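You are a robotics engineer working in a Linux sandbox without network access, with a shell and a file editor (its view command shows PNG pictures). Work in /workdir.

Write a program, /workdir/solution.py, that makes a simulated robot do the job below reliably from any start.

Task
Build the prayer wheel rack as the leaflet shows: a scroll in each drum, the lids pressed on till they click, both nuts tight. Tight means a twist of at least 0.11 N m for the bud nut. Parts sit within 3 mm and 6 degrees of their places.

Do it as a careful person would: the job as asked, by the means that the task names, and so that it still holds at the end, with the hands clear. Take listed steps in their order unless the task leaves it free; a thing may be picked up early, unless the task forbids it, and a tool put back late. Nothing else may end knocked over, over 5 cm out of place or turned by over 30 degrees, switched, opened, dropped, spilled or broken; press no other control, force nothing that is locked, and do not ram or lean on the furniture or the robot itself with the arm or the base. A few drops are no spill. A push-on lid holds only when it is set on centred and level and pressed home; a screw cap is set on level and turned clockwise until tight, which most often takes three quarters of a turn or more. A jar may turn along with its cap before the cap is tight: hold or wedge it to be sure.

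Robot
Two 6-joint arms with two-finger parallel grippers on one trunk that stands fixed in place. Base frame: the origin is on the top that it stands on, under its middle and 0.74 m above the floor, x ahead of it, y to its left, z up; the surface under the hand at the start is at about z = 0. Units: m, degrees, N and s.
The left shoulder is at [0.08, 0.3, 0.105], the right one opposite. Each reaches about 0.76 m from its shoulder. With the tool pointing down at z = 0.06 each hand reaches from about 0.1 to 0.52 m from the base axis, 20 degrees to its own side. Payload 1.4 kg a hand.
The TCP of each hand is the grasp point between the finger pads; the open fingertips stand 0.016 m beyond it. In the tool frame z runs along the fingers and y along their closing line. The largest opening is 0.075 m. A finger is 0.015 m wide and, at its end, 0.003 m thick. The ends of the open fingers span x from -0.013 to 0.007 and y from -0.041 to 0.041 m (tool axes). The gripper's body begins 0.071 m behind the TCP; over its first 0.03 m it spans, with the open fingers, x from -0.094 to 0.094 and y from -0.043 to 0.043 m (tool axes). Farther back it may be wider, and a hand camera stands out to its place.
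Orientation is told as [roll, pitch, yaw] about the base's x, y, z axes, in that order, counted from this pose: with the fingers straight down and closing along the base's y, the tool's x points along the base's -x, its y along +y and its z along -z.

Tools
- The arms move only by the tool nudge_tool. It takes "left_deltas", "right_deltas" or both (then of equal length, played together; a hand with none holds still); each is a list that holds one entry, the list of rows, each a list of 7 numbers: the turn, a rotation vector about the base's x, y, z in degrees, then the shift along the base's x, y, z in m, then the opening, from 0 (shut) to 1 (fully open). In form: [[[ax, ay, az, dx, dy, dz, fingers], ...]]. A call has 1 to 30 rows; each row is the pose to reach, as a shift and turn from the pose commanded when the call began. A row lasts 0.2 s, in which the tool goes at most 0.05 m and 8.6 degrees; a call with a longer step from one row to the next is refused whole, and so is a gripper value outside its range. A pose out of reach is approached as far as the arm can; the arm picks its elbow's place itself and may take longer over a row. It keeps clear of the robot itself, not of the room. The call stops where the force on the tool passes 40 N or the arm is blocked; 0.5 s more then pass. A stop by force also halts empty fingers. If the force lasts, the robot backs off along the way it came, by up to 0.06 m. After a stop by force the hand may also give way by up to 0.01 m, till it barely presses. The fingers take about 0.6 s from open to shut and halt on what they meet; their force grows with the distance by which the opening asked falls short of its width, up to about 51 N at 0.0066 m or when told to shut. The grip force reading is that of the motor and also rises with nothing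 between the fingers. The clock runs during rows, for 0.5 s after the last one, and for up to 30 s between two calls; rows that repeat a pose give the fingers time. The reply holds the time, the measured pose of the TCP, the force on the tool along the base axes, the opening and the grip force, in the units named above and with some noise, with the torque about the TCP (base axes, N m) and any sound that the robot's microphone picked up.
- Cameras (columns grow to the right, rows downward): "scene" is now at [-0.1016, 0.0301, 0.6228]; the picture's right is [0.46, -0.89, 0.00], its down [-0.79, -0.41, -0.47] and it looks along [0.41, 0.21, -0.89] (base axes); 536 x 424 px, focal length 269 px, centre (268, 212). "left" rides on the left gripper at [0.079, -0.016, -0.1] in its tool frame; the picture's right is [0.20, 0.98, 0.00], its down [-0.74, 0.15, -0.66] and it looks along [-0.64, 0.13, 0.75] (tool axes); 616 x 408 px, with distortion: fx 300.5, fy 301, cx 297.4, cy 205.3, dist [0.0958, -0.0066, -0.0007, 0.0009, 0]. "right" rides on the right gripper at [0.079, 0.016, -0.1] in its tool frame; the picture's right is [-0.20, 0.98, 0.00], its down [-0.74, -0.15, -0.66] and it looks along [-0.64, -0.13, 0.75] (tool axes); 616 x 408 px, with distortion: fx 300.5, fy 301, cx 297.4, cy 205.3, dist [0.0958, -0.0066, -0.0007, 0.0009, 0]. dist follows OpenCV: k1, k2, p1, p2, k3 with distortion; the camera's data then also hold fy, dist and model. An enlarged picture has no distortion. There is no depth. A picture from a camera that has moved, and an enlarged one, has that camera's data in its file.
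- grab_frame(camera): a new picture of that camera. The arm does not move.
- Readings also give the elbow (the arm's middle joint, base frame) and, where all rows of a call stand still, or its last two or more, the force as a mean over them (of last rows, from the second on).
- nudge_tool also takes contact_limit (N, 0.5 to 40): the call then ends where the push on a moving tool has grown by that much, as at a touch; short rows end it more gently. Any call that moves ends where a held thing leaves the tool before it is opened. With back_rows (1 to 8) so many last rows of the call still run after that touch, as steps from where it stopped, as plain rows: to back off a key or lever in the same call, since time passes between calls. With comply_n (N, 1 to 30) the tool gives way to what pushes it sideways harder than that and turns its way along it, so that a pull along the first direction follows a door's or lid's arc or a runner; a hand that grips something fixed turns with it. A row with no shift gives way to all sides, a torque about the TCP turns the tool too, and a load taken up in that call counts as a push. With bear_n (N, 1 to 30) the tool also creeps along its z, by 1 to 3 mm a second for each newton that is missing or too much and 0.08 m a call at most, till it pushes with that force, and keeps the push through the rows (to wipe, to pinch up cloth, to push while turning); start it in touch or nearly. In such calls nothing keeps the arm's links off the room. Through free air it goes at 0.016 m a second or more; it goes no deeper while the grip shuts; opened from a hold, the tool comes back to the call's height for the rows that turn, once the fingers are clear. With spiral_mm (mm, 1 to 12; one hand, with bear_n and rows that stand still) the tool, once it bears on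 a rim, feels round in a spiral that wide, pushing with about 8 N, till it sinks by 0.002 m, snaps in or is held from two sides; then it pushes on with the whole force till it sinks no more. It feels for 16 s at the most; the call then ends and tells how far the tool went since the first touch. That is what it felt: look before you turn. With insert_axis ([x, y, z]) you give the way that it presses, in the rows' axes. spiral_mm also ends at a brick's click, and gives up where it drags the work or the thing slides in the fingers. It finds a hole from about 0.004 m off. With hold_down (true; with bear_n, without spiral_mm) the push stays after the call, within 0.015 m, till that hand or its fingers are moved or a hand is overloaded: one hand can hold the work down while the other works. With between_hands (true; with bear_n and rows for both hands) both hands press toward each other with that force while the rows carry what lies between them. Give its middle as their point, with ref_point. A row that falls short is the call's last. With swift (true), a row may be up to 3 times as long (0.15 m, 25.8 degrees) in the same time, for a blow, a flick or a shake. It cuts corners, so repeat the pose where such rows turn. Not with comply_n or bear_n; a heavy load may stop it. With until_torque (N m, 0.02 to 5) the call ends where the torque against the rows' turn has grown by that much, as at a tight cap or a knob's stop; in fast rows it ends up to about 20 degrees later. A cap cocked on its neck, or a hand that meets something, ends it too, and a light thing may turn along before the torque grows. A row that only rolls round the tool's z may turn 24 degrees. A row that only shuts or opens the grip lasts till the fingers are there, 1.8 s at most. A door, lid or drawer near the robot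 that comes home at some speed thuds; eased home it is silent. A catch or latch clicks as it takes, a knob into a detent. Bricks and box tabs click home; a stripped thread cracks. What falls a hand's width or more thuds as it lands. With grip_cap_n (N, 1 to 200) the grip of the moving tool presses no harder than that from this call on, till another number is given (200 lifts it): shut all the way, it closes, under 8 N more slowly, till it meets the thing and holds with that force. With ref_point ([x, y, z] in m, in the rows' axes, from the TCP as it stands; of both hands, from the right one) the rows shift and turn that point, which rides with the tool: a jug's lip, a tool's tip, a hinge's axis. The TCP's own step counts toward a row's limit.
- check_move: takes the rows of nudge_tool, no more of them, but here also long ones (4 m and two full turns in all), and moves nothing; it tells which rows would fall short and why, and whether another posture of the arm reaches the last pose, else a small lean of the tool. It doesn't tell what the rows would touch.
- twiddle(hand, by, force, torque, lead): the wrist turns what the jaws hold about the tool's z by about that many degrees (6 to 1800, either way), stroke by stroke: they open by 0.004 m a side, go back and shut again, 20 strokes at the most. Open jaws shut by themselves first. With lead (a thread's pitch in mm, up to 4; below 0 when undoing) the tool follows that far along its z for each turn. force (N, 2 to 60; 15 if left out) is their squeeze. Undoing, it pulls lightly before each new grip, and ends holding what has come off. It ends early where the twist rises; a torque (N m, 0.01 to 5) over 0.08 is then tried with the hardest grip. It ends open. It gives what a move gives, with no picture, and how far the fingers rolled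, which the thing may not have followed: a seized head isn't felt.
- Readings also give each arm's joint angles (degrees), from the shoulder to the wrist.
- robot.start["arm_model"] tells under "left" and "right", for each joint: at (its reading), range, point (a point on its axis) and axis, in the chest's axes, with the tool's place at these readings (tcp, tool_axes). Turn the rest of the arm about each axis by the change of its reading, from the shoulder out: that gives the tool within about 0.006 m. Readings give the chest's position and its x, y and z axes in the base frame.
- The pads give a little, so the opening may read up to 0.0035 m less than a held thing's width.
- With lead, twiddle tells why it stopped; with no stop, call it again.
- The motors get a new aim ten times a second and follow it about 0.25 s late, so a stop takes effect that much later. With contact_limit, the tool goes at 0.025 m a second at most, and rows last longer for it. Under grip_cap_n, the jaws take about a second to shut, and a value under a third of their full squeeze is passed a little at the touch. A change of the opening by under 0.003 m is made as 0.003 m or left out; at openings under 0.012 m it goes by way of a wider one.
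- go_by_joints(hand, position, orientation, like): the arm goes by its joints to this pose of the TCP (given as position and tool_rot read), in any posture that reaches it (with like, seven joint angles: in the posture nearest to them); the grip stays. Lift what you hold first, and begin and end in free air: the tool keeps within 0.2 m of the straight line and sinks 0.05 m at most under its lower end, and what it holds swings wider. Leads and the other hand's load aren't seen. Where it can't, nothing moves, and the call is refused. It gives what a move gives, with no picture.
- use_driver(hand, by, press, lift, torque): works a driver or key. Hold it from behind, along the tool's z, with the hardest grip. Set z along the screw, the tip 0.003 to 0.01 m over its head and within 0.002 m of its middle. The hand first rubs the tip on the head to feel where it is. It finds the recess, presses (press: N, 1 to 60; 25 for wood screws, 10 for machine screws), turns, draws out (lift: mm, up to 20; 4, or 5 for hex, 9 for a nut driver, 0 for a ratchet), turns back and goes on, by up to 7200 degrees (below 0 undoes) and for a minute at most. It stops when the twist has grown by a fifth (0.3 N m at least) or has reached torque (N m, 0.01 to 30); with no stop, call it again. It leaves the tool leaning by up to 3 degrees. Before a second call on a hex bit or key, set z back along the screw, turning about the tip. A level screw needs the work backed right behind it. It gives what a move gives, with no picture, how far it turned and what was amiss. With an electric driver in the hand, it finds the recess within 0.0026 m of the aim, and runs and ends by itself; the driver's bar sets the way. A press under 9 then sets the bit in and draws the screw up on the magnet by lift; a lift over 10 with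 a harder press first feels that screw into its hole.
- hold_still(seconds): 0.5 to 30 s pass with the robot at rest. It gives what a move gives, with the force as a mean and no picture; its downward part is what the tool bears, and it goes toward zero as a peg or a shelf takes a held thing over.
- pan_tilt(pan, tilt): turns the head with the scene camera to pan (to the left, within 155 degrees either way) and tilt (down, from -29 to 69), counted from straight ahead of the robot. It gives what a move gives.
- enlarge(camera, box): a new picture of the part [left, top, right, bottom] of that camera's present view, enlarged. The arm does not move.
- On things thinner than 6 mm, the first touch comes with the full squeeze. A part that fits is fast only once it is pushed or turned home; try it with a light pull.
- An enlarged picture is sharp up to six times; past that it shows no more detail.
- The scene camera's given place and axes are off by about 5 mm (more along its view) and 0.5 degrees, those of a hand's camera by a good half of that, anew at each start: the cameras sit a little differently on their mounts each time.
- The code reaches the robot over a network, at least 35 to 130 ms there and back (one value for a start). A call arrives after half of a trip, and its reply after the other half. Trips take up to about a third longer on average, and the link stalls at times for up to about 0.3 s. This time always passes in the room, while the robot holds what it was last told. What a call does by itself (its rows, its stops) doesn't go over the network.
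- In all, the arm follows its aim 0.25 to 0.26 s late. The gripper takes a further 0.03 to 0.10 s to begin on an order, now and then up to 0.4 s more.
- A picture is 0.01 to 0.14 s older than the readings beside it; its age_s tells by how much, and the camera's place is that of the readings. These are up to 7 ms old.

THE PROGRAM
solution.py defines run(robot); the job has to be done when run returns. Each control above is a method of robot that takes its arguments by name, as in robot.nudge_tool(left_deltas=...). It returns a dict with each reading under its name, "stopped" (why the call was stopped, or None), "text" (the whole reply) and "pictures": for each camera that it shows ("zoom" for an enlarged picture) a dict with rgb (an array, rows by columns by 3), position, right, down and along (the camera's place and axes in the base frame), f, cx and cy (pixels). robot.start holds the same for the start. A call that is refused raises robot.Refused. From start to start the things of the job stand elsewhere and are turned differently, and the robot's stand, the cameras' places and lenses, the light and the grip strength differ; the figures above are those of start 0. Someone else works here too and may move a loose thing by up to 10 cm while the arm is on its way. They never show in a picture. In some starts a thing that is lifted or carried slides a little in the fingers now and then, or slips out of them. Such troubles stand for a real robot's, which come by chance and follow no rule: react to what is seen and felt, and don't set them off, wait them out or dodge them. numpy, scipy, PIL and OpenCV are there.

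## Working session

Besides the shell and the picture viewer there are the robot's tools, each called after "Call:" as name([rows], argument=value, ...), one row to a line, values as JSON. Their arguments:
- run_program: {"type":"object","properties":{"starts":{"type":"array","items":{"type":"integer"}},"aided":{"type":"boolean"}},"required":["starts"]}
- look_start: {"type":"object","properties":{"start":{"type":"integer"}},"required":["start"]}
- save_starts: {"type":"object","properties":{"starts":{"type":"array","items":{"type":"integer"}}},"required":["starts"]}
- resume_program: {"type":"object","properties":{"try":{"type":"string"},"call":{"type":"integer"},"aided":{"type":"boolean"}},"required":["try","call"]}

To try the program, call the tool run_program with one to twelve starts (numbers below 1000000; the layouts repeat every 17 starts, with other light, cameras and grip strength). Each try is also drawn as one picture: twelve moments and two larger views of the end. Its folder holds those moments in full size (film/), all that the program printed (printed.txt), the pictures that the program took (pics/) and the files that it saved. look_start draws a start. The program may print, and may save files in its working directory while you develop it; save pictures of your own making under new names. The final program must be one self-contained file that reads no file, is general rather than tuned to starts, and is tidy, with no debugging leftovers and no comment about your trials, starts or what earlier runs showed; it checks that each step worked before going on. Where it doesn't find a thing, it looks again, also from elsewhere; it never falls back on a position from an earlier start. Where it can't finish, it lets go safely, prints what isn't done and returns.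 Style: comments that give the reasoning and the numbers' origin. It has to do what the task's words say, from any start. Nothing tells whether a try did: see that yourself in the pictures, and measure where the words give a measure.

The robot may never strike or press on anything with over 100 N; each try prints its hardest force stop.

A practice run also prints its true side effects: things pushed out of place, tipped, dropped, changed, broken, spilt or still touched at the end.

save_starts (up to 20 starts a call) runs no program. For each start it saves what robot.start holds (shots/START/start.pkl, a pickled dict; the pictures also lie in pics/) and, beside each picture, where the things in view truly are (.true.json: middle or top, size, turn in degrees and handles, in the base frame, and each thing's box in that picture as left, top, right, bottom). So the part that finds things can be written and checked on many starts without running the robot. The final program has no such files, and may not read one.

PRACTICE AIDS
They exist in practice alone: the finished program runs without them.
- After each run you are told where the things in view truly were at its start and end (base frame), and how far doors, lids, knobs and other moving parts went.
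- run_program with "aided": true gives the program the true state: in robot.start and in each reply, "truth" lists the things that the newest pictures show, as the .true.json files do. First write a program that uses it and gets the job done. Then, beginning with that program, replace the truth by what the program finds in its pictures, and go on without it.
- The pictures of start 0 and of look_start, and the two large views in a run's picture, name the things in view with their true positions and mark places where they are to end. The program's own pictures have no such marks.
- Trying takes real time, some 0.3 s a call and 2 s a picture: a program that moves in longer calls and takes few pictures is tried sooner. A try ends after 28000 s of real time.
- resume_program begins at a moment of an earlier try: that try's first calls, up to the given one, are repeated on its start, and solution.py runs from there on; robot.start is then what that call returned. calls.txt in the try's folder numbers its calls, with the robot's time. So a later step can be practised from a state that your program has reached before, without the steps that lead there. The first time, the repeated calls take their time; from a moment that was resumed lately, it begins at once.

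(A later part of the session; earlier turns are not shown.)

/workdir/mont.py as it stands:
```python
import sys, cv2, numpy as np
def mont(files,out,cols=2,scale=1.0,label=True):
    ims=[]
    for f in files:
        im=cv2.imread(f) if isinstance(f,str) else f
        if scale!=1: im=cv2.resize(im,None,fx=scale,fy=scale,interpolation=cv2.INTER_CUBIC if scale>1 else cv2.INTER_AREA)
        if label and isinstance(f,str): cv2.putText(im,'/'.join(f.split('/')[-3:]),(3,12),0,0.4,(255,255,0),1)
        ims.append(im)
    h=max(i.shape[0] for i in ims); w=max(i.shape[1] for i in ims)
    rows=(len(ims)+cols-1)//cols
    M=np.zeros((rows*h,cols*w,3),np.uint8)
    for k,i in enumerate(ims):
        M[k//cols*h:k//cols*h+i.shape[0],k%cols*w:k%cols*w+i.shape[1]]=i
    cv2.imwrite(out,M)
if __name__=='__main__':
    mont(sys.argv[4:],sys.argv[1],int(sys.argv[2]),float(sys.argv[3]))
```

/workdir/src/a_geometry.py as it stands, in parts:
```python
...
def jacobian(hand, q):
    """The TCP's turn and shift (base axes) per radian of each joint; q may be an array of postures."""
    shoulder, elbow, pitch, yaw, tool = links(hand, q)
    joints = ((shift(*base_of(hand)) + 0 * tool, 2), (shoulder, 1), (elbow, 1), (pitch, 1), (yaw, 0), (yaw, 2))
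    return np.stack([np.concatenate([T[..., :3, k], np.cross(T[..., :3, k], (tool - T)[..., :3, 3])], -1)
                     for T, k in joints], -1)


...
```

```bash
cd /workdir/runs/012_start1 && tail -5 printed.txt; grep -v "like\|fit fingers\|scene OK\|found\| thing \|follow\|travel\|calib" log.txt | cut -c1-200 | head -70
```

```text
  File "solution.py", line 1442, in put_on
    goal = thread(rig, arm, place, facing)
  File "solution.py", line 1431, in thread
    raise Setback(f"the {kind.name} didn't go onto the tip")
<run_path>.Setback: the drum didn't go onto the tip
   9   10.5 fit lid scene BAD share 0.47 n 146 maha 1.7 d [ 0.1  -0.22  0.    6.63  2.6   0.43] sd [0.4113 0.1844 0.5027]
  67   38.9 fit stand left OK share 0.72 n 400 maha 0.5 d [-0.74 -0.04 -1.1  -5.56 -3.13  0.25] sd [0.7903 0.3755 0.5257]
  69   42.3 fit stand left OK share 0.65 n 338 maha 1.3 d [-0.51  0.57  0.07 -2.19 -2.48  2.91] sd [0.1117 0.1649 0.2066]
  71   44.9 fit stand left OK share 0.67 n 433 maha 2.8 d [-0.27  0.75  0.   -3.01 -2.65  3.95] sd [0.0971 0.2318 0.1844]
  73   44.9 fit stand scene BAD share 0.31 n 198 maha 0.2 d [-0.    0.   -0.01 -0.06  0.01  0.07] sd [0.0964 0.1881 0.2548]
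 115   68.8 fit stand right OK share 0.73 n 372 maha 2.9 d [  2.7    5.31   0.72 -39.32  -4.32 -27.08] sd [0.8333 0.4849 0.5843]
 117   71.7 fit stand right OK share 0.68 n 453 maha 2.4 d [-0.55 -0.39  0.26 -0.23 -5.17  4.04] sd [0.411  0.4907 0.3729]
 119   75.4 fit stand right OK share 0.61 n 395 maha 0.7 d [ 0.11 -0.06 -0.25 -0.49 -0.84  1.85] sd [0.0858 0.1761 0.1636]
 120   82.1 CHECKPOINT bush real 112
 120   82.1 TRUTH  stand [276.  70.  66.]
 120   82.1 PLAN bush [0.1183 0.1151 0.    ] 76 right grasp 6 facing 7 cost 1.23 take 0.27 give 0.85 None
 122   90.7 fit bush right OK share 0.85 n 81 maha 2.2 d [ 0.32  0.04  0.06 -0.48  6.45  2.51] sd [0.1879 0.7415 0.7052]
 124   92.7 fit bush right OK share 0.83 n 81 maha 4.1 d [ 0.12 -0.06  0.24 -2.75  1.3   0.76] sd [0.1757 0.6635 0.4247]
 124   92.7 align bush 0 off 0.33 [ 0.13 -0.17 -0.02 -0.41  0.45 -0.85]
 126   94.1 fit bush right OK share 0.81 n 81 maha 0.8 d [ 0.16 -0.08 -0.06  0.76  0.86  0.39] sd [0.1765 0.6388 0.3208]
 126   94.1 align bush 0 off 1.32 [ 0.37 -0.    0.07  0.51  2.55 -0.16]
 127   95.4 trim right asked [ 0.    0.17  0.   -0.68  0.    0.  ] got [ 0.03 -0.06  0.11 -0.15 -0.   -0.03]
 128   96.4 trim right asked [ 0.    0.18  0.   -0.66  0.    0.  ] got [-0.    0.02 -0.03  0.02  0.06 -0.09]
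 129   97.4 trim right asked [ 0.    0.17  0.   -0.64 -0.17  0.  ] got [ 0.05  0.01 -0.01 -0.01 -0.12 -0.04]
 130   97.4 fit bush right OK share 0.80 n 81 maha 1.3 d [ 0.13 -0.04  0.04 -0.34  0.52 -0.03] sd [0.1607 0.564  0.2827]
 130   97.4 align bush 1 off 1.42 [ 0.39 -0.04  0.2   0.59  2.73 -0.26]
 131   98.7 trim right asked [ 0.    0.2   0.   -0.74  0.    0.  ] got [-0.02  0.04 -0.06  0.03  0.11  0.02]
 132   99.7 trim right asked [ 0.    0.19 -0.   -0.69  0.    0.26] got [ 0.04 -0.03  0.1  -0.16  0.02  0.23]
 133  100.7 trim right asked [ 0.    0.17 -0.   -0.63 -0.14  0.  ] got [ 0.05  0.03 -0.04  0.   -0.04  0.14]
 134  100.7 fit bush right OK share 0.81 n 81 maha 0.7 d [ 0.12  0.01  0.   -0.37  0.51 -0.06] sd [0.1538 0.5329 0.2657]
 134  100.7 align bush 2 off 1.36 [ 0.42  0.1  -0.24  0.58  2.58 -0.29]
 137  104.8 fit bush right OK share 0.73 n 61 maha 22.8 d [ 0.07 -1.29  0.06 -5.21 -0.51 -2.27] sd [0.8021 0.1633 0.4439]
 138  106.4 put_on bush 76 facing 29 drop 0.004 cost 0.82
 140  109.2 fit bush right OK share 0.72 n 63 maha 2.0 d [ 0.21  1.    0.01 -1.05  0.1   0.54] sd [0.6843 0.1444 0.3703]
 140  109.2 fit stand right OK share 0.87 n 118 maha 3.3 d [ 0.26 -0.15 -0.77  0.09  2.16  2.41] sd [0.7461 0.508  0.677 ]
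 142  111.3 fit bush right OK share 0.71 n 65 maha 3.0 d [ 0.1   0.62 -0.01 -1.15  0.26  0.61] sd [0.6149 0.1356 0.3198]
 142  111.3 fit stand right OK share 0.77 n 117 maha 5.3 d [ 0.22 -0.05  0.48  0.98 -1.37 -0.93] sd [0.5788 0.3973 0.6312]
 142  111.3 align stand 0 off 3.20 [ 0.98 -0.96  0.65  1.59  1.15  5.37]
 144  113.7 trim right asked [ 0.   -0.63  0.18  0.    0.    0.  ] got [-0.02 -1.08  0.67 -0.42  0.03  0.09]
 145  114.8 trim right asked [ 0.    0.22  0.    0.    0.   -0.25] got [ 0.07  0.36  0.12 -0.02 -0.19 -0.28]
 146  115.8 trim right asked [ 0.   -0.23  0.    0.    0.    0.  ] got [-0.09 -0.26  0.38 -0.51  0.15 -0.42]
 147  115.8 fit bush right OK share 0.73 n 67 maha 2.2 d [ 0.08  0.76 -0.   -0.92  0.13  0.45] sd [0.555  0.1259 0.2828]
 147  115.8 fit stand right OK share 0.77 n 110 maha 0.8 d [-0.05 -0.17  0.    0.83 -1.06 -0.21] sd [0.6514 0.4797 0.6557]
 147  115.8 align stand 1 off 1.56 [ 0.63 -0.41  0.53  1.02  0.8   0.79]
 148  117.1 trim right asked [ 0.    0.   -0.   -0.25  0.    0.6 ] got [-0.06  0.04 -0.07 -0.35  0.07  0.74]
 149  118.2 trim right asked [ 0.    0.    0.    0.    0.   -0.76] got [ 0.04  0.   -0.02 -0.32 -0.01 -0.9 ]
 150  119.2 trim right asked [ 0.   -0.38  0.6   0.    0.    0.6 ] got [ 0.02 -0.04  0.13  0.01 -0.04  0.63]
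 151  119.2 fit bush right OK share 0.76 n 68 maha 1.5 d [ 0.01  0.3  -0.   -0.69  0.07  0.36] sd [0.5054 0.1172 0.2548]
 151  119.2 fit stand right OK share 0.75 n 110 maha 0.2 d [-0.02  0.06  0.1  -0.45 -0.25 -0.02] sd [0.5618 0.4315 0.5275]
 151  119.2 align stand 2 off 1.44 [ 0.36  0.01  0.25 -0.45 -1.18 -0.37]
 153  121.1 fit bush right OK share 0.81 n 58 maha 1.3 d [ 0.13  0.13 -0.   -0.47  0.04  0.33] sd [0.4713 0.1137 0.2398]
 153  121.1 fit stand right OK share 0.75 n 125 maha 1.0 d [-0.04 -0.08  0.13 -0.45  0.55  0.54] sd [0.3878 0.3185 0.3633]
 153  121.1 threaded [ 0.1   0.54  0.17  1.34  0.18 -4.22]
 153  121.1 CHECKPOINT threaded real 157
 153  121.1 TRUTH  stand [276.  70.  66.] ; g bush [275. 146. 107.]
 157  127.5 fit stand right OK share 0.79 n 124 maha 1.9 d [-0.06 -0.22 -0.31  2.75 -1.43  1.27] sd [0.6812 0.49   0.5735]
 157  127.5 fit bush right BAD share 0.00 n 0 maha 0.0 d [-0. -0.  0.  0.  0.  0.] sd [0.9023 0.5507 0.8787]
 157  127.5 SEATED bush 76 False [76.   0.  26.5]
 157  127.5 CHECKPOINT bush real 163
 157  127.5 TRUTH  stand [276.  70.  66.] ; g bush [276. 146.  31.]
 157  127.5 PLAN bush [ 0.1263 -0.0122  0.    ] 0 right grasp 6 facing 6 cost 1.22 take 0.27 give 0.85 None
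 159  132.5 fit bush right OK share 0.81 n 81 maha 0.6 d [ 0.01  0.15  0.09 -2.34  0.34  0.17] sd [0.2784 0.603  0.6711]
 161  134.6 fit bush right OK share 0.82 n 81 maha 1.2 d [-0.   -0.02  0.16 -1.5   0.55 -0.22] sd [0.3011 0.6163 0.4111]
 161  134.6 align bush 0 off 0.68 [ 0.42 -0.48  0.03  0.55  0.68  2.19]
 163  136.0 fit bush right OK share 0.78 n 81 maha 0.9 d [ 0.18 -0.14  0.    0.45  1.14  0.4 ] sd [0.2871 0.5763 0.3174]
 163  136.0 align bush 0 off 1.77 [ 0.87 -0.45  0.08  1.76  2.89 -0.24]
 164  137.2 trim right asked [ 0.    0.33  0.   -0.91 -0.35  0.  ] got [ 0.11  0.06 -0.05 -0.01 -0.14 -0.1 ]
 165  138.2 trim right asked [ 0.    0.31 -0.   -0.84 -0.4   0.  ] got [ 0.04 -0.06  0.05 -0.09 -0.01 -0.03]
 166  139.3 trim right asked [ 0.    0.33  0.   -0.8  -0.45  0.  ] got [ 0.07  0.09 -0.05 -0.03 -0.03 -0.07]
 167  139.3 fit bush right OK share 0.77 n 81 maha 1.6 d [ 0.11 -0.06  0.12 -0.48  0.83  0.08] sd [0.2535 0.4951 0.2735]
 167  139.3 align bush 1 off 1.73 [ 0.91 -0.41  0.24  1.76  2.77 -0.21]
 168  140.6 trim right asked [ 0.    0.31  0.   -0.88 -0.27  0.35] got [ 0.12 -0.01  0.04 -0.14 -0.01  0.44]
 169  141.6 trim right asked [ 0.    0.3   0.   -0.78 -0.43  0.  ] got [-0.12  0.05 -0.07  0.02  0.01  0.01]
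 170  142.7 trim right asked [ 0.    0.3   0.   -0.73 -0.24  0.  ] got [ 0.07 -0.06  0.08 -0.12  0.01  0.03]
 171  142.7 fit bush right OK share 0.77 n 81 maha 0.6 d [ 0.12 -0.1   0.01  0.19  0.6   0.09] sd [0.2366 0.4665 0.2535]
```

```bash
cd /workdir/runs/012_start1 && grep -v "like\|fit fingers\|scene OK\|found\| thing \|calib\|trim" log.txt | awk '$1>=121 && $1<=157 && /follow/ || $1>=222' | cut -c1-200; python /workdir/mont.py /tmp/m.png 3 0.62 fits/0122.jpg fits/0124.jpg fits/0134.jpg fits/0137.jpg fits/0140.jpg fits/0151.jpg fits/0153.jpg fits/0157.jpg $(ls fits/*.jpg | tail -4)
```

```text
 121   90.7 follow right miss [ 0.01 -0.24 -0.06  0.18  0.09 -0.  ] mm [-0.4 -0.2  1.7] way [-1.  1.  1. -1.  1.  1.]
 123   92.7 follow right miss [ 0.28 -0.06 -0.26  0.41  0.08 -0.06] mm [-2.16  0.34  1.31] way [ 1.  1.  1. -1.  0. -1.]
 125   94.1 follow right miss [-0.03 -0.2   0.21  0.21 -0.16 -0.03] mm [ 0.26 -1.9   0.  ] way [ 1.  1.  1. -1. -1.  0.]
 136  104.8 follow right miss [-0.04  0.97  0.34 -0.23 -0.2  -0.07] mm [ 0.34 -2.51 -8.1 ] way [ 0. -1. -1.  1.  0.  0.]
 138  106.4 follow right miss [-0.12  0.13  0.29 -0.33  0.04  0.12] mm [ 0.77 -0.44 -2.09] way [ 0. -1. -1.  1.  0.  0.]
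 139  109.2 follow right miss [-0.27 -0.66  0.44 -0.34 -0.26  0.  ] mm [ 2.53 -1.67  3.42] way [-1.  1. -1.  1.  1.  1.]
 141  111.3 follow right miss [-0.19  0.83  0.29 -0.36  0.58 -0.25] mm [ 0.29  0.98 -7.75] way [-1. -1.  1. -1.  1. -1.]
 143  112.7 follow right miss [ 0.01  0.73 -0.41  0.18 -0.02  0.08] mm [ 0.46  0.76 -3.98] way [ 0. -1.  1. -1.  0.  1.]
 152  121.1 follow right miss [ 0.14  0.52 -0.06 -0.1  -0.06  0.22] mm [-0.34  1.07 -3.84] way [ 0. -1.  1. -1.  1.  1.]
 154  123.8 follow right miss [ 0.2   0.08 -0.2   0.02 -0.08 -0.08] mm [-0.93  1.4   0.4 ] way [ 0.  1.  1. -1.  0. -1.]
 156  127.5 follow right miss [-0.12 -0.52  0.46 -0.54  0.03  0.02] mm [1.09 0.02 2.4 ] way [ 0.  1. -1.  1.  0.  0.]
 222  208.4 fit drum right OK share 0.63 n 184 maha 8.9 d [-0.29  0.36  0.23 -6.21 -2.42  3.61] sd [0.258  0.1405 0.2495]
 223  210.1 follow right miss [ 0.25  0.79 -0.05  0.09  0.38 -0.35] mm [-1.76  1.21 -2.16] way [ 1.  1.  1. -1.  1. -1.]
 224  210.1 fit drum right OK share 0.58 n 205 maha 2.5 d [-0.36  0.26  0.13 -1.81 -1.01 -0.59] sd [0.2342 0.1198 0.1851]
 224  210.1 align drum 0 off 0.87 [-0.06 -0.64  0.11  0.88 -1.48  1.93]
 225  212.0 follow right miss [ 0.2   0.54 -0.15  0.11 -0.06  0.11] mm [-0.468   0.1098 -0.8752] way [ 0.  1.  1. -1. -1.  1.]
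 226  212.0 fit drum right OK share 0.56 n 209 maha 1.4 d [-0.24  0.16  0.05 -0.57 -0.67 -1.05] sd [0.2331 0.1038 0.1324]
 226  212.0 align drum 0 off 0.56 [ 0.34 -0.27 -0.25  0.9  -0.01 -0.33]
 228  216.1 follow right miss [-0.08 -0.15  0.05  0.51  0.13  0.01] mm [-1.73 -1.62  0.18] way [ 0. -1. -1.  1.  0.  0.]
 229  216.1 fit drum right OK share 0.52 n 191 maha 2.8 d [ 0.18  0.34 -0.01  0.19  0.63  1.43] sd [0.3007 0.1256 0.1476]
 230  217.8 follow right miss [-0.12 -0.22  0.07 -0.05  0.03  0.25] mm [ 0.1499 -0.4278  0.3292] way [ 0. -1. -1.  1.  0.  0.]
 230  217.8 put_on drum -76 facing 28 drop 0.0 cost 0.34
 230  217.8 travel right way 7 of 16 rows 12 room 0.029 [50.05 16.2  70.83 79.75  5.2  16.74]
 231  221.6 follow right miss [ 0.22 -0.02  0.67  0.47  0.03  0.29] mm [-3.47 -2.3  -2.92] way [-1.  1.  1.  1.  1.  1.]
 232  221.6 fit drum right OK share 0.54 n 190 maha 0.4 d [ 0.06 -0.11 -0.    0.05  0.08  0.08] sd [0.2295 0.1063 0.1177]
 232  221.6 fit stand right OK share 0.78 n 171 maha 1.0 d [ 0.05  0.07 -0.22 -1.84 -2.14 -1.57] sd [0.558  0.2011 0.6395]
 233  223.7 follow right miss [0.11 0.5  0.25 0.36 0.35 0.07] mm [-2.51 -0.4  -4.06] way [-1. -1.  1. -1.  0.  0.]
 234  223.7 fit drum right OK share 0.54 n 189 maha 0.9 d [ 0.1   0.09  0.   -0.14  0.12  0.14] sd [0.2118 0.0996 0.1106]
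 234  223.7 fit stand right OK share 0.74 n 158 maha 1.4 d [ 0.17 -0.18 -0.06  0.51  0.73 -0.13] sd [0.4253 0.1545 0.4905]
 234  223.7 align stand 0 off 3.85 [ 0.88 -0.92 -0.35  2.89  1.29  3.3 ]
 235  225.0 follow right miss [ 0.09  0.45  0.11  0.31 -0.44 -0.42] mm [-0.58 -1.35 -3.2 ] way [ 0. -1.  1. -1. -1. -1.]
 239  228.1 fit drum right OK share 0.52 n 188 maha 0.1 d [-0.02 -0.01  0.    0.04 -0.03  0.  ] sd [0.2092 0.1067 0.1098]
 239  228.1 fit stand right OK share 0.75 n 206 maha 2.0 d [-0.28  0.01 -0.04 -0.49 -1.65 -0.25] sd [0.3995 0.1608 0.4486]
 239  228.1 align stand 1 off 1.64 [-0.45 -0.14  2.01  1.42 -0.08 -0.62]
 241  229.5 fit drum right OK share 0.53 n 190 maha 0.1 d [-0.04 -0.01  0.    0.02 -0.05  0.  ] sd [0.2025 0.1018 0.108 ]
 241  229.5 fit stand right OK share 0.75 n 203 maha 0.7 d [ 0.03 -0.   -0.05  0.21  0.33  0.03] sd [0.378  0.1451 0.4001]
 241  229.5 align stand 2 off 0.66 [-0.31  0.44  0.5  -0.34  0.36 -0.13]
 242  231.4 follow right miss [ 0.11 -1.69 -0.53 -0.21  0.1  -0.  ] mm [ 0.31  1.86 12.39] way [ 0.  0.  1. -1.  1.  1.]
 243  231.4 fit drum right BAD share 0.36 n 194 maha 5.0 d [-0.02 -0.46  0.   -0.11 -0.14 -0.31] sd [0.1806 0.1108 0.127 ]
 243  231.4 fit drum right OK share 0.54 n 196 maha 1.1 d [ 0.17  5.11 -0.   -2.32 -0.12 -0.36] sd [0.2495 0.133  0.1209]
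 243  231.4 fit stand right OK share 0.78 n 209 maha 1.1 d [ 0.16  0.13  0.15 -0.11  1.32 -0.47] sd [0.4239 0.1506 0.424 ]
 243  231.4 threaded [-0.53  2.57 -0.03  1.37 -0.24 13.6 ]
 244  233.3 follow right miss [ 0.19  0.13  0.33 -0.22  0.07 -0.16] mm [-1.23  0.84 -2.25] way [-1. -1.  1. -1.  1.  1.]
```

View /tmp/m.png

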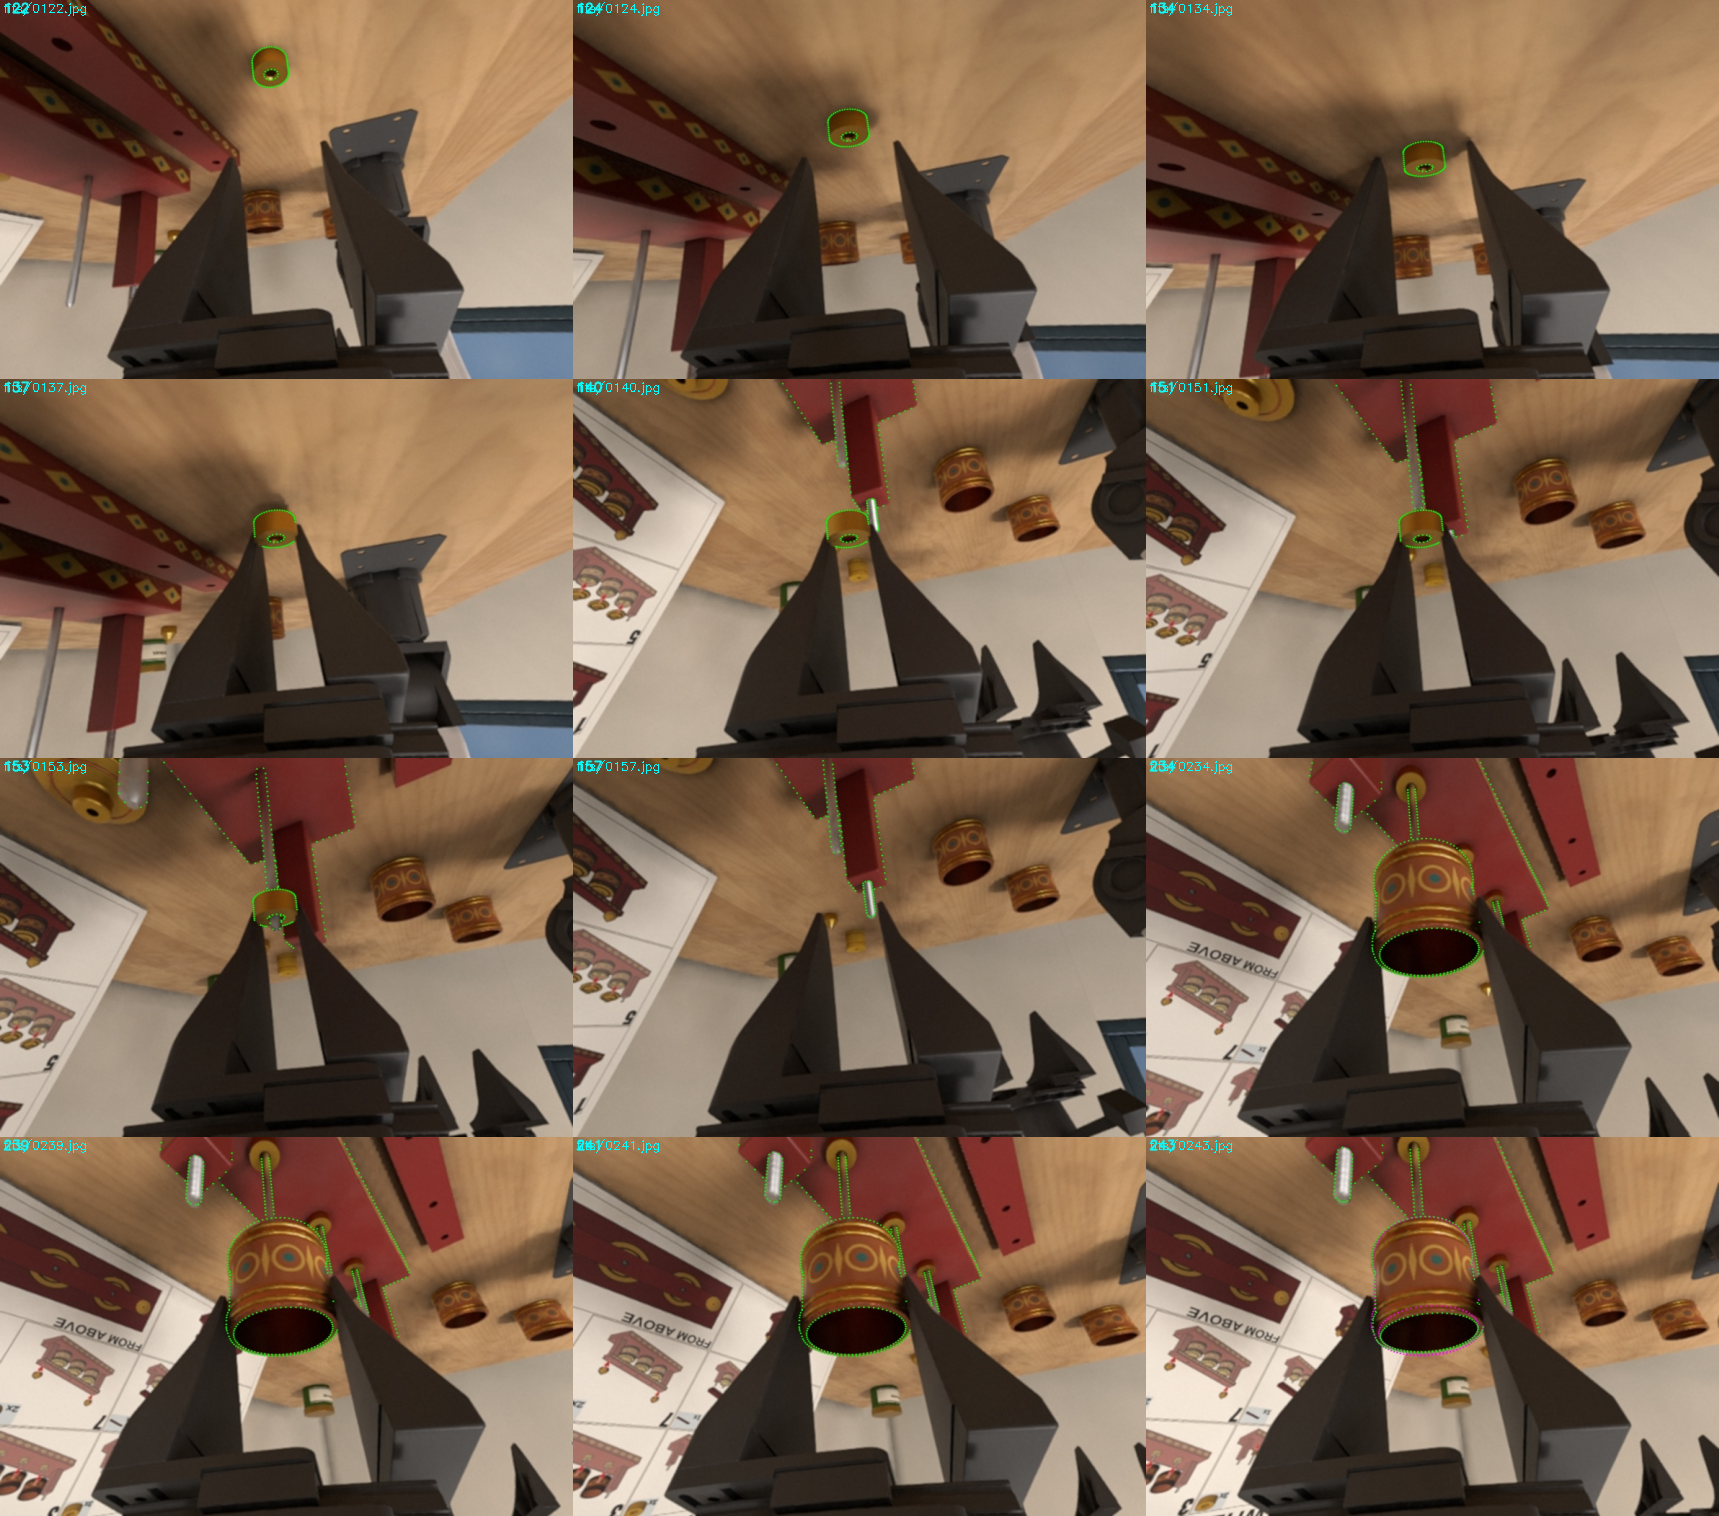

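```bash
cd /workdir/runs/012_start1 && grep "threaded \[\|SEATED\|TRUTH" log.txt | cut -c1-200; cat > /workdir/dev/t23.py <<'E'
exec(open('/workdir/dev/lib.py').read())
ft,cmds=pickle.load(open('ft.pkl','rb'))
last=None
for n,h,q,c in cmds:
    if h=='right' and (135<=n<=156 or 172<=n<=186): print(n,'q',q.round(1),'dq',(q-last[0]).round(2),'dc',(c-last[1]).round(2),'lag',(c-q).round(2))
    if h=='right': last=q,c
F={(n,h):(m,f,t) for n,h,j,m,f,t,l in ft}
X=[];Y=[]
for n,h,q,c in cmds:
    if (n,h) in F:
        m,f,t=F[n,h]; X.append(np.radians(c-q)); Y.append(jacobian(h,q).T@np.r_[t,m if m is not None else f])
X,Y=np.array(X),np.array(Y)
for j in range(6):
    k=np.polyfit(X[:,j],Y[:,j],1); print(j,k,'res',np.std(Y[:,j]-np.polyval(k,X[:,j])),'of',Y[:,j].std())
E
python /workdir/dev/t23.py
```

```text
 120   82.1 TRUTH  stand [276.  70.  66.]
 153  121.1 threaded [ 0.1   0.54  0.17  1.34  0.18 -4.22]
 153  121.1 TRUTH  stand [276.  70.  66.] ; g bush [275. 146. 107.]
 157  127.5 SEATED bush 76 False [76.   0.  26.5]
 157  127.5 TRUTH  stand [276.  70.  66.] ; g bush [276. 146.  31.]
 192  164.3 threaded [-0.06 -0.38 -0.01  1.71  0.39  2.03]
 192  164.3 TRUTH  stand [276.  70.  66.] ; g bush [276. 146.  31.] ; g bush [276.  70. 113.]
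 196  170.5 SEATED bush 0 False [ 0.   0.  26.5]
 196  170.5 TRUTH  stand [276.  70.  66.] ; g bush [276. 146.  31.] ; g bush [277.  70.  31.]
 216  196.5 threaded [ 0.06 -0.62 -0.11  1.23  0.52  1.81]
 216  196.5 TRUTH  stand [276.  70.  66.] ; g bush [276.  -6. 112.] ; g bush [276. 146.  31.] ; g bush [277.  70.  31.]
 220  202.7 SEATED bush -76 True [-75.97  -0.25  26.63]
 220  202.7 TRUTH  stand [276.  70.  66.] ; g bush [277.  -7.  31.] ; g bush [276. 146.  31.] ; g bush [277.  70.  31.]
 243  231.4 threaded [-0.53  2.57 -0.03  1.37 -0.24 13.6 ]
135 q [ 78.4  20.1 109.5  23.    1.8   6.9] dq [ 0.21  0.86 -0.01 -4.06 -0.61  0.26] dc [0. 0. 0. 0. 0. 0.] lag [ 0.2   1.23  0.86 -1.11 -0.75  0.63]
136 q [ 78.3  19.2 107.4  27.1   1.6   6.9] dq [-0.05 -0.84 -2.14  4.06 -0.2  -0.07] dc [-0.   -3.62 -4.5   6.16  0.    0.  ] lag [ 0.25 -1.56 -1.49  0.99 -0.54  0.7 ]
138 q [ 78.2  16.5 101.9  35.4   1.6   7. ] dq [-0.13 -2.74 -5.45  8.3   0.05  0.12] dc [-0.01 -2.39 -5.58  8.51  0.    0.01] lag [ 0.37 -1.2  -1.62  1.2  -0.59  0.59]
139 q [60.4 43.  36.2 78.8  7.6 17. ] dq [-17.8   26.48 -65.7   43.45   5.97  10.02] dc [-18.35  29.26 -65.99  43.62   7.71  10.42] lag [-0.18  1.58 -1.91  1.38  1.15  0.99]
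141 q [60.1 39.9 49.7 68.8  8.5 16.1] dq [ -0.31  -3.1   13.47 -10.01   0.91  -0.95] dc [ -0.25  -6.65  16.12 -12.33   0.2   -2.72] lag [-0.12 -1.97  0.74 -0.94  0.45 -0.77]
143 q [60.1 39.6 50.1 67.9  8.5 16.9] dq [-0.01 -0.27  0.4  -0.85  0.    0.84] dc [-0.02 -0.58  0.95 -1.21  0.07  2.53] lag [-0.12 -2.28  1.29 -1.3   0.51  0.91]
144 q [60.1 38.5 50.8 67.5  8.6 17. ] dq [-0.02 -1.08  0.67 -0.42  0.03  0.09] dc [ 0.   -0.63  0.18  0.    0.    0.  ] lag [-0.11 -1.83  0.8  -0.88  0.48  0.82]
145 q [60.1 38.9 50.9 67.5  8.4 16.7] dq [ 0.07  0.36  0.12 -0.02 -0.19 -0.28] dc [ 0.    3.3   0.    0.    0.   -2.09] lag [-0.18  1.11  0.68 -0.85  0.68 -0.99]
146 q [60.1 38.6 51.3 67.   8.5 16.3] dq [-0.09 -0.26  0.38 -0.51  0.15 -0.42] dc [ 0.   -2.89  0.    0.    0.    0.  ] lag [-0.09 -1.52  0.3  -0.34  0.53 -0.57]
148 q [60.  38.7 51.2 66.6  8.6 17. ] dq [-0.06  0.04 -0.07 -0.35  0.07  0.74] dc [ 0.    0.    0.   -1.11  0.    2.11] lag [-0.02 -1.56  0.37 -1.1   0.46  0.81]
149 q [60.  38.7 51.2 66.3  8.6 16.1] dq [ 0.04  0.   -0.02 -0.32 -0.01 -0.9 ] dc [ 0.    0.    0.    0.    0.   -2.59] lag [-0.07 -1.56  0.38 -0.78  0.46 -0.88]
150 q [60.1 38.6 51.3 66.3  8.5 16.8] dq [ 0.02 -0.04  0.13  0.01 -0.04  0.63] dc [ 0.   -0.38  1.31  0.    0.    2.43] lag [-0.08 -1.9   1.55 -0.79  0.51  0.92]
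152 q [60.1 37.4 58.3 60.7  8.8 17.2] dq [ 0.01 -1.26  6.99 -5.63  0.29  0.46] dc [-0.01 -1.44  6.58 -5.94  0.87  0.26] lag [-0.11 -2.07  1.15 -1.1   1.08  0.73]
154 q [60.2 36.9 75.5 43.4  8.8 17. ] dq [  0.15  -0.51  17.14 -17.3   -0.07  -0.22] dc [ -0.01   2.73  17.28 -17.42   0.04  -1.89] lag [-0.26  1.17  1.29 -1.22  1.19 -0.94]
155 q [60.2 36.8 75.6 43.2  9.1 16.9] dq [ 0.01 -0.05  0.15 -0.19  0.4  -0.11] dc [0. 0. 0. 0. 0. 0.] lag [-0.27  1.22  1.14 -1.04  0.79 -0.83]
156 q [60.1 38.4 47.  69.6  9.2 16.9] dq [ -0.13   1.62 -28.58  26.34   0.04   0.03] dc [ -0.01   2.17 -31.87  29.12   0.01   0.01] lag [-0.15  1.77 -2.15  1.75  0.76 -0.85]
172 q [ 72.8  -5.5 138.   23.6  -0.9   0.8] dq [-0.04  0.04 -0.03 -0.    0.02  0.03] dc [ 0.    0.33  0.   -0.85 -0.37  0.  ] lag [ 0.16  3.05  1.4  -7.67 -3.43  0.79]
173 q [ 72.8  -5.4 138.   23.5  -0.9   0.9] dq [-0.03  0.05  0.01 -0.06  0.05  0.12] dc [ 0.    0.32  0.   -0.82 -0.31  0.  ] lag [ 0.19  3.32  1.4  -8.43 -3.8   0.67]
174 q [ 72.9  -5.3 137.9  23.5  -0.9   0.8] dq [ 0.09  0.06 -0.03 -0.03 -0.04 -0.08] dc [ 0.    0.26  0.   -0.76 -0.29  0.  ] lag [ 0.1   3.52  1.43 -9.16 -4.06  0.75]
176 q [ 73.4  -2.8 138.1  15.1  -3.9   0.9] dq [ 0.54  2.5   0.15 -8.4  -2.99  0.01] dc [0. 0. 0. 0. 0. 0.] lag [-0.44  1.02  1.27 -0.77 -1.07  0.74]
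177 q [ 73.4  -5.9 134.8  21.   -4.3   0.8] dq [ 0.03 -3.03 -3.27  5.9  -0.41 -0.03] dc [-0.01 -5.12 -5.8   7.37  0.    0.01] lag [-0.47 -1.07 -1.25  0.7  -0.66  0.77]
179 q [ 73.2  -9.7 127.8  31.5  -4.3   1.1] dq [-0.23 -3.78 -7.02 10.48  0.07  0.28] dc [-0.01 -3.73 -6.9  10.44  0.    0.01] lag [-0.25 -1.02 -1.13  0.66 -0.72  0.5 ]
180 q [56.  19.2 75.  61.6  5.  10. ] dq [-17.22  28.87 -52.85  30.14   9.22   8.92] dc [-17.18  29.13 -51.03  28.65  10.82   9.39] lag [-0.21 -0.76  0.68 -0.83  0.87  0.97]
182 q [55.8 19.1 81.6 55.5  5.2 10.4] dq [-0.23 -0.13  6.66 -6.07  0.26  0.34] dc [-0.59 -0.56  6.68 -6.1   0.33  0.23] lag [-0.57 -1.19  0.71 -0.86  0.94  0.86]
184 q [55.6 18.8 82.5 55.2  5.4 12.2] dq [-0.13 -0.27  0.85 -0.33  0.19  1.88] dc [ 0.   -0.62  0.8   0.    0.    1.96] lag [-0.44 -1.54  0.65 -0.53  0.76  0.95]
185 q [55.7 18.5 82.3 55.3  5.4 11.6] dq [ 0.06 -0.27 -0.18  0.14 -0.01 -0.63] dc [ 0.   -0.5   0.    0.    0.   -2.28] lag [-0.5  -1.77  0.83 -0.67  0.76 -0.71]
186 q [55.6 18.4 82.4 55.1  3.9  8.9] dq [-0.04 -0.09  0.15 -0.24 -1.51 -2.71] dc [ 0.    0.    0.    0.   -2.72 -2.82] lag [-0.45 -1.67  0.68 -0.43 -0.44 -0.82]
0 [-29.129  -0.044] res 0.2412478542017262 of 0.29182265666873686
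1 [-33.325  -0.98 ] res 1.1597437055335706 of 1.4851316623651065
2 [-59.552  -0.178] res 0.6646954396773166 of 1.2145219923937587
3 [-10.329  -0.476] res 1.0087735342159616 of 1.0886929129734073
4 [-5.904  0.011] res 0.12484172973136025 of 0.17872885822753629
5 [-4.406  0.022] res 0.07037778810933583 of 0.09295078471714864
```

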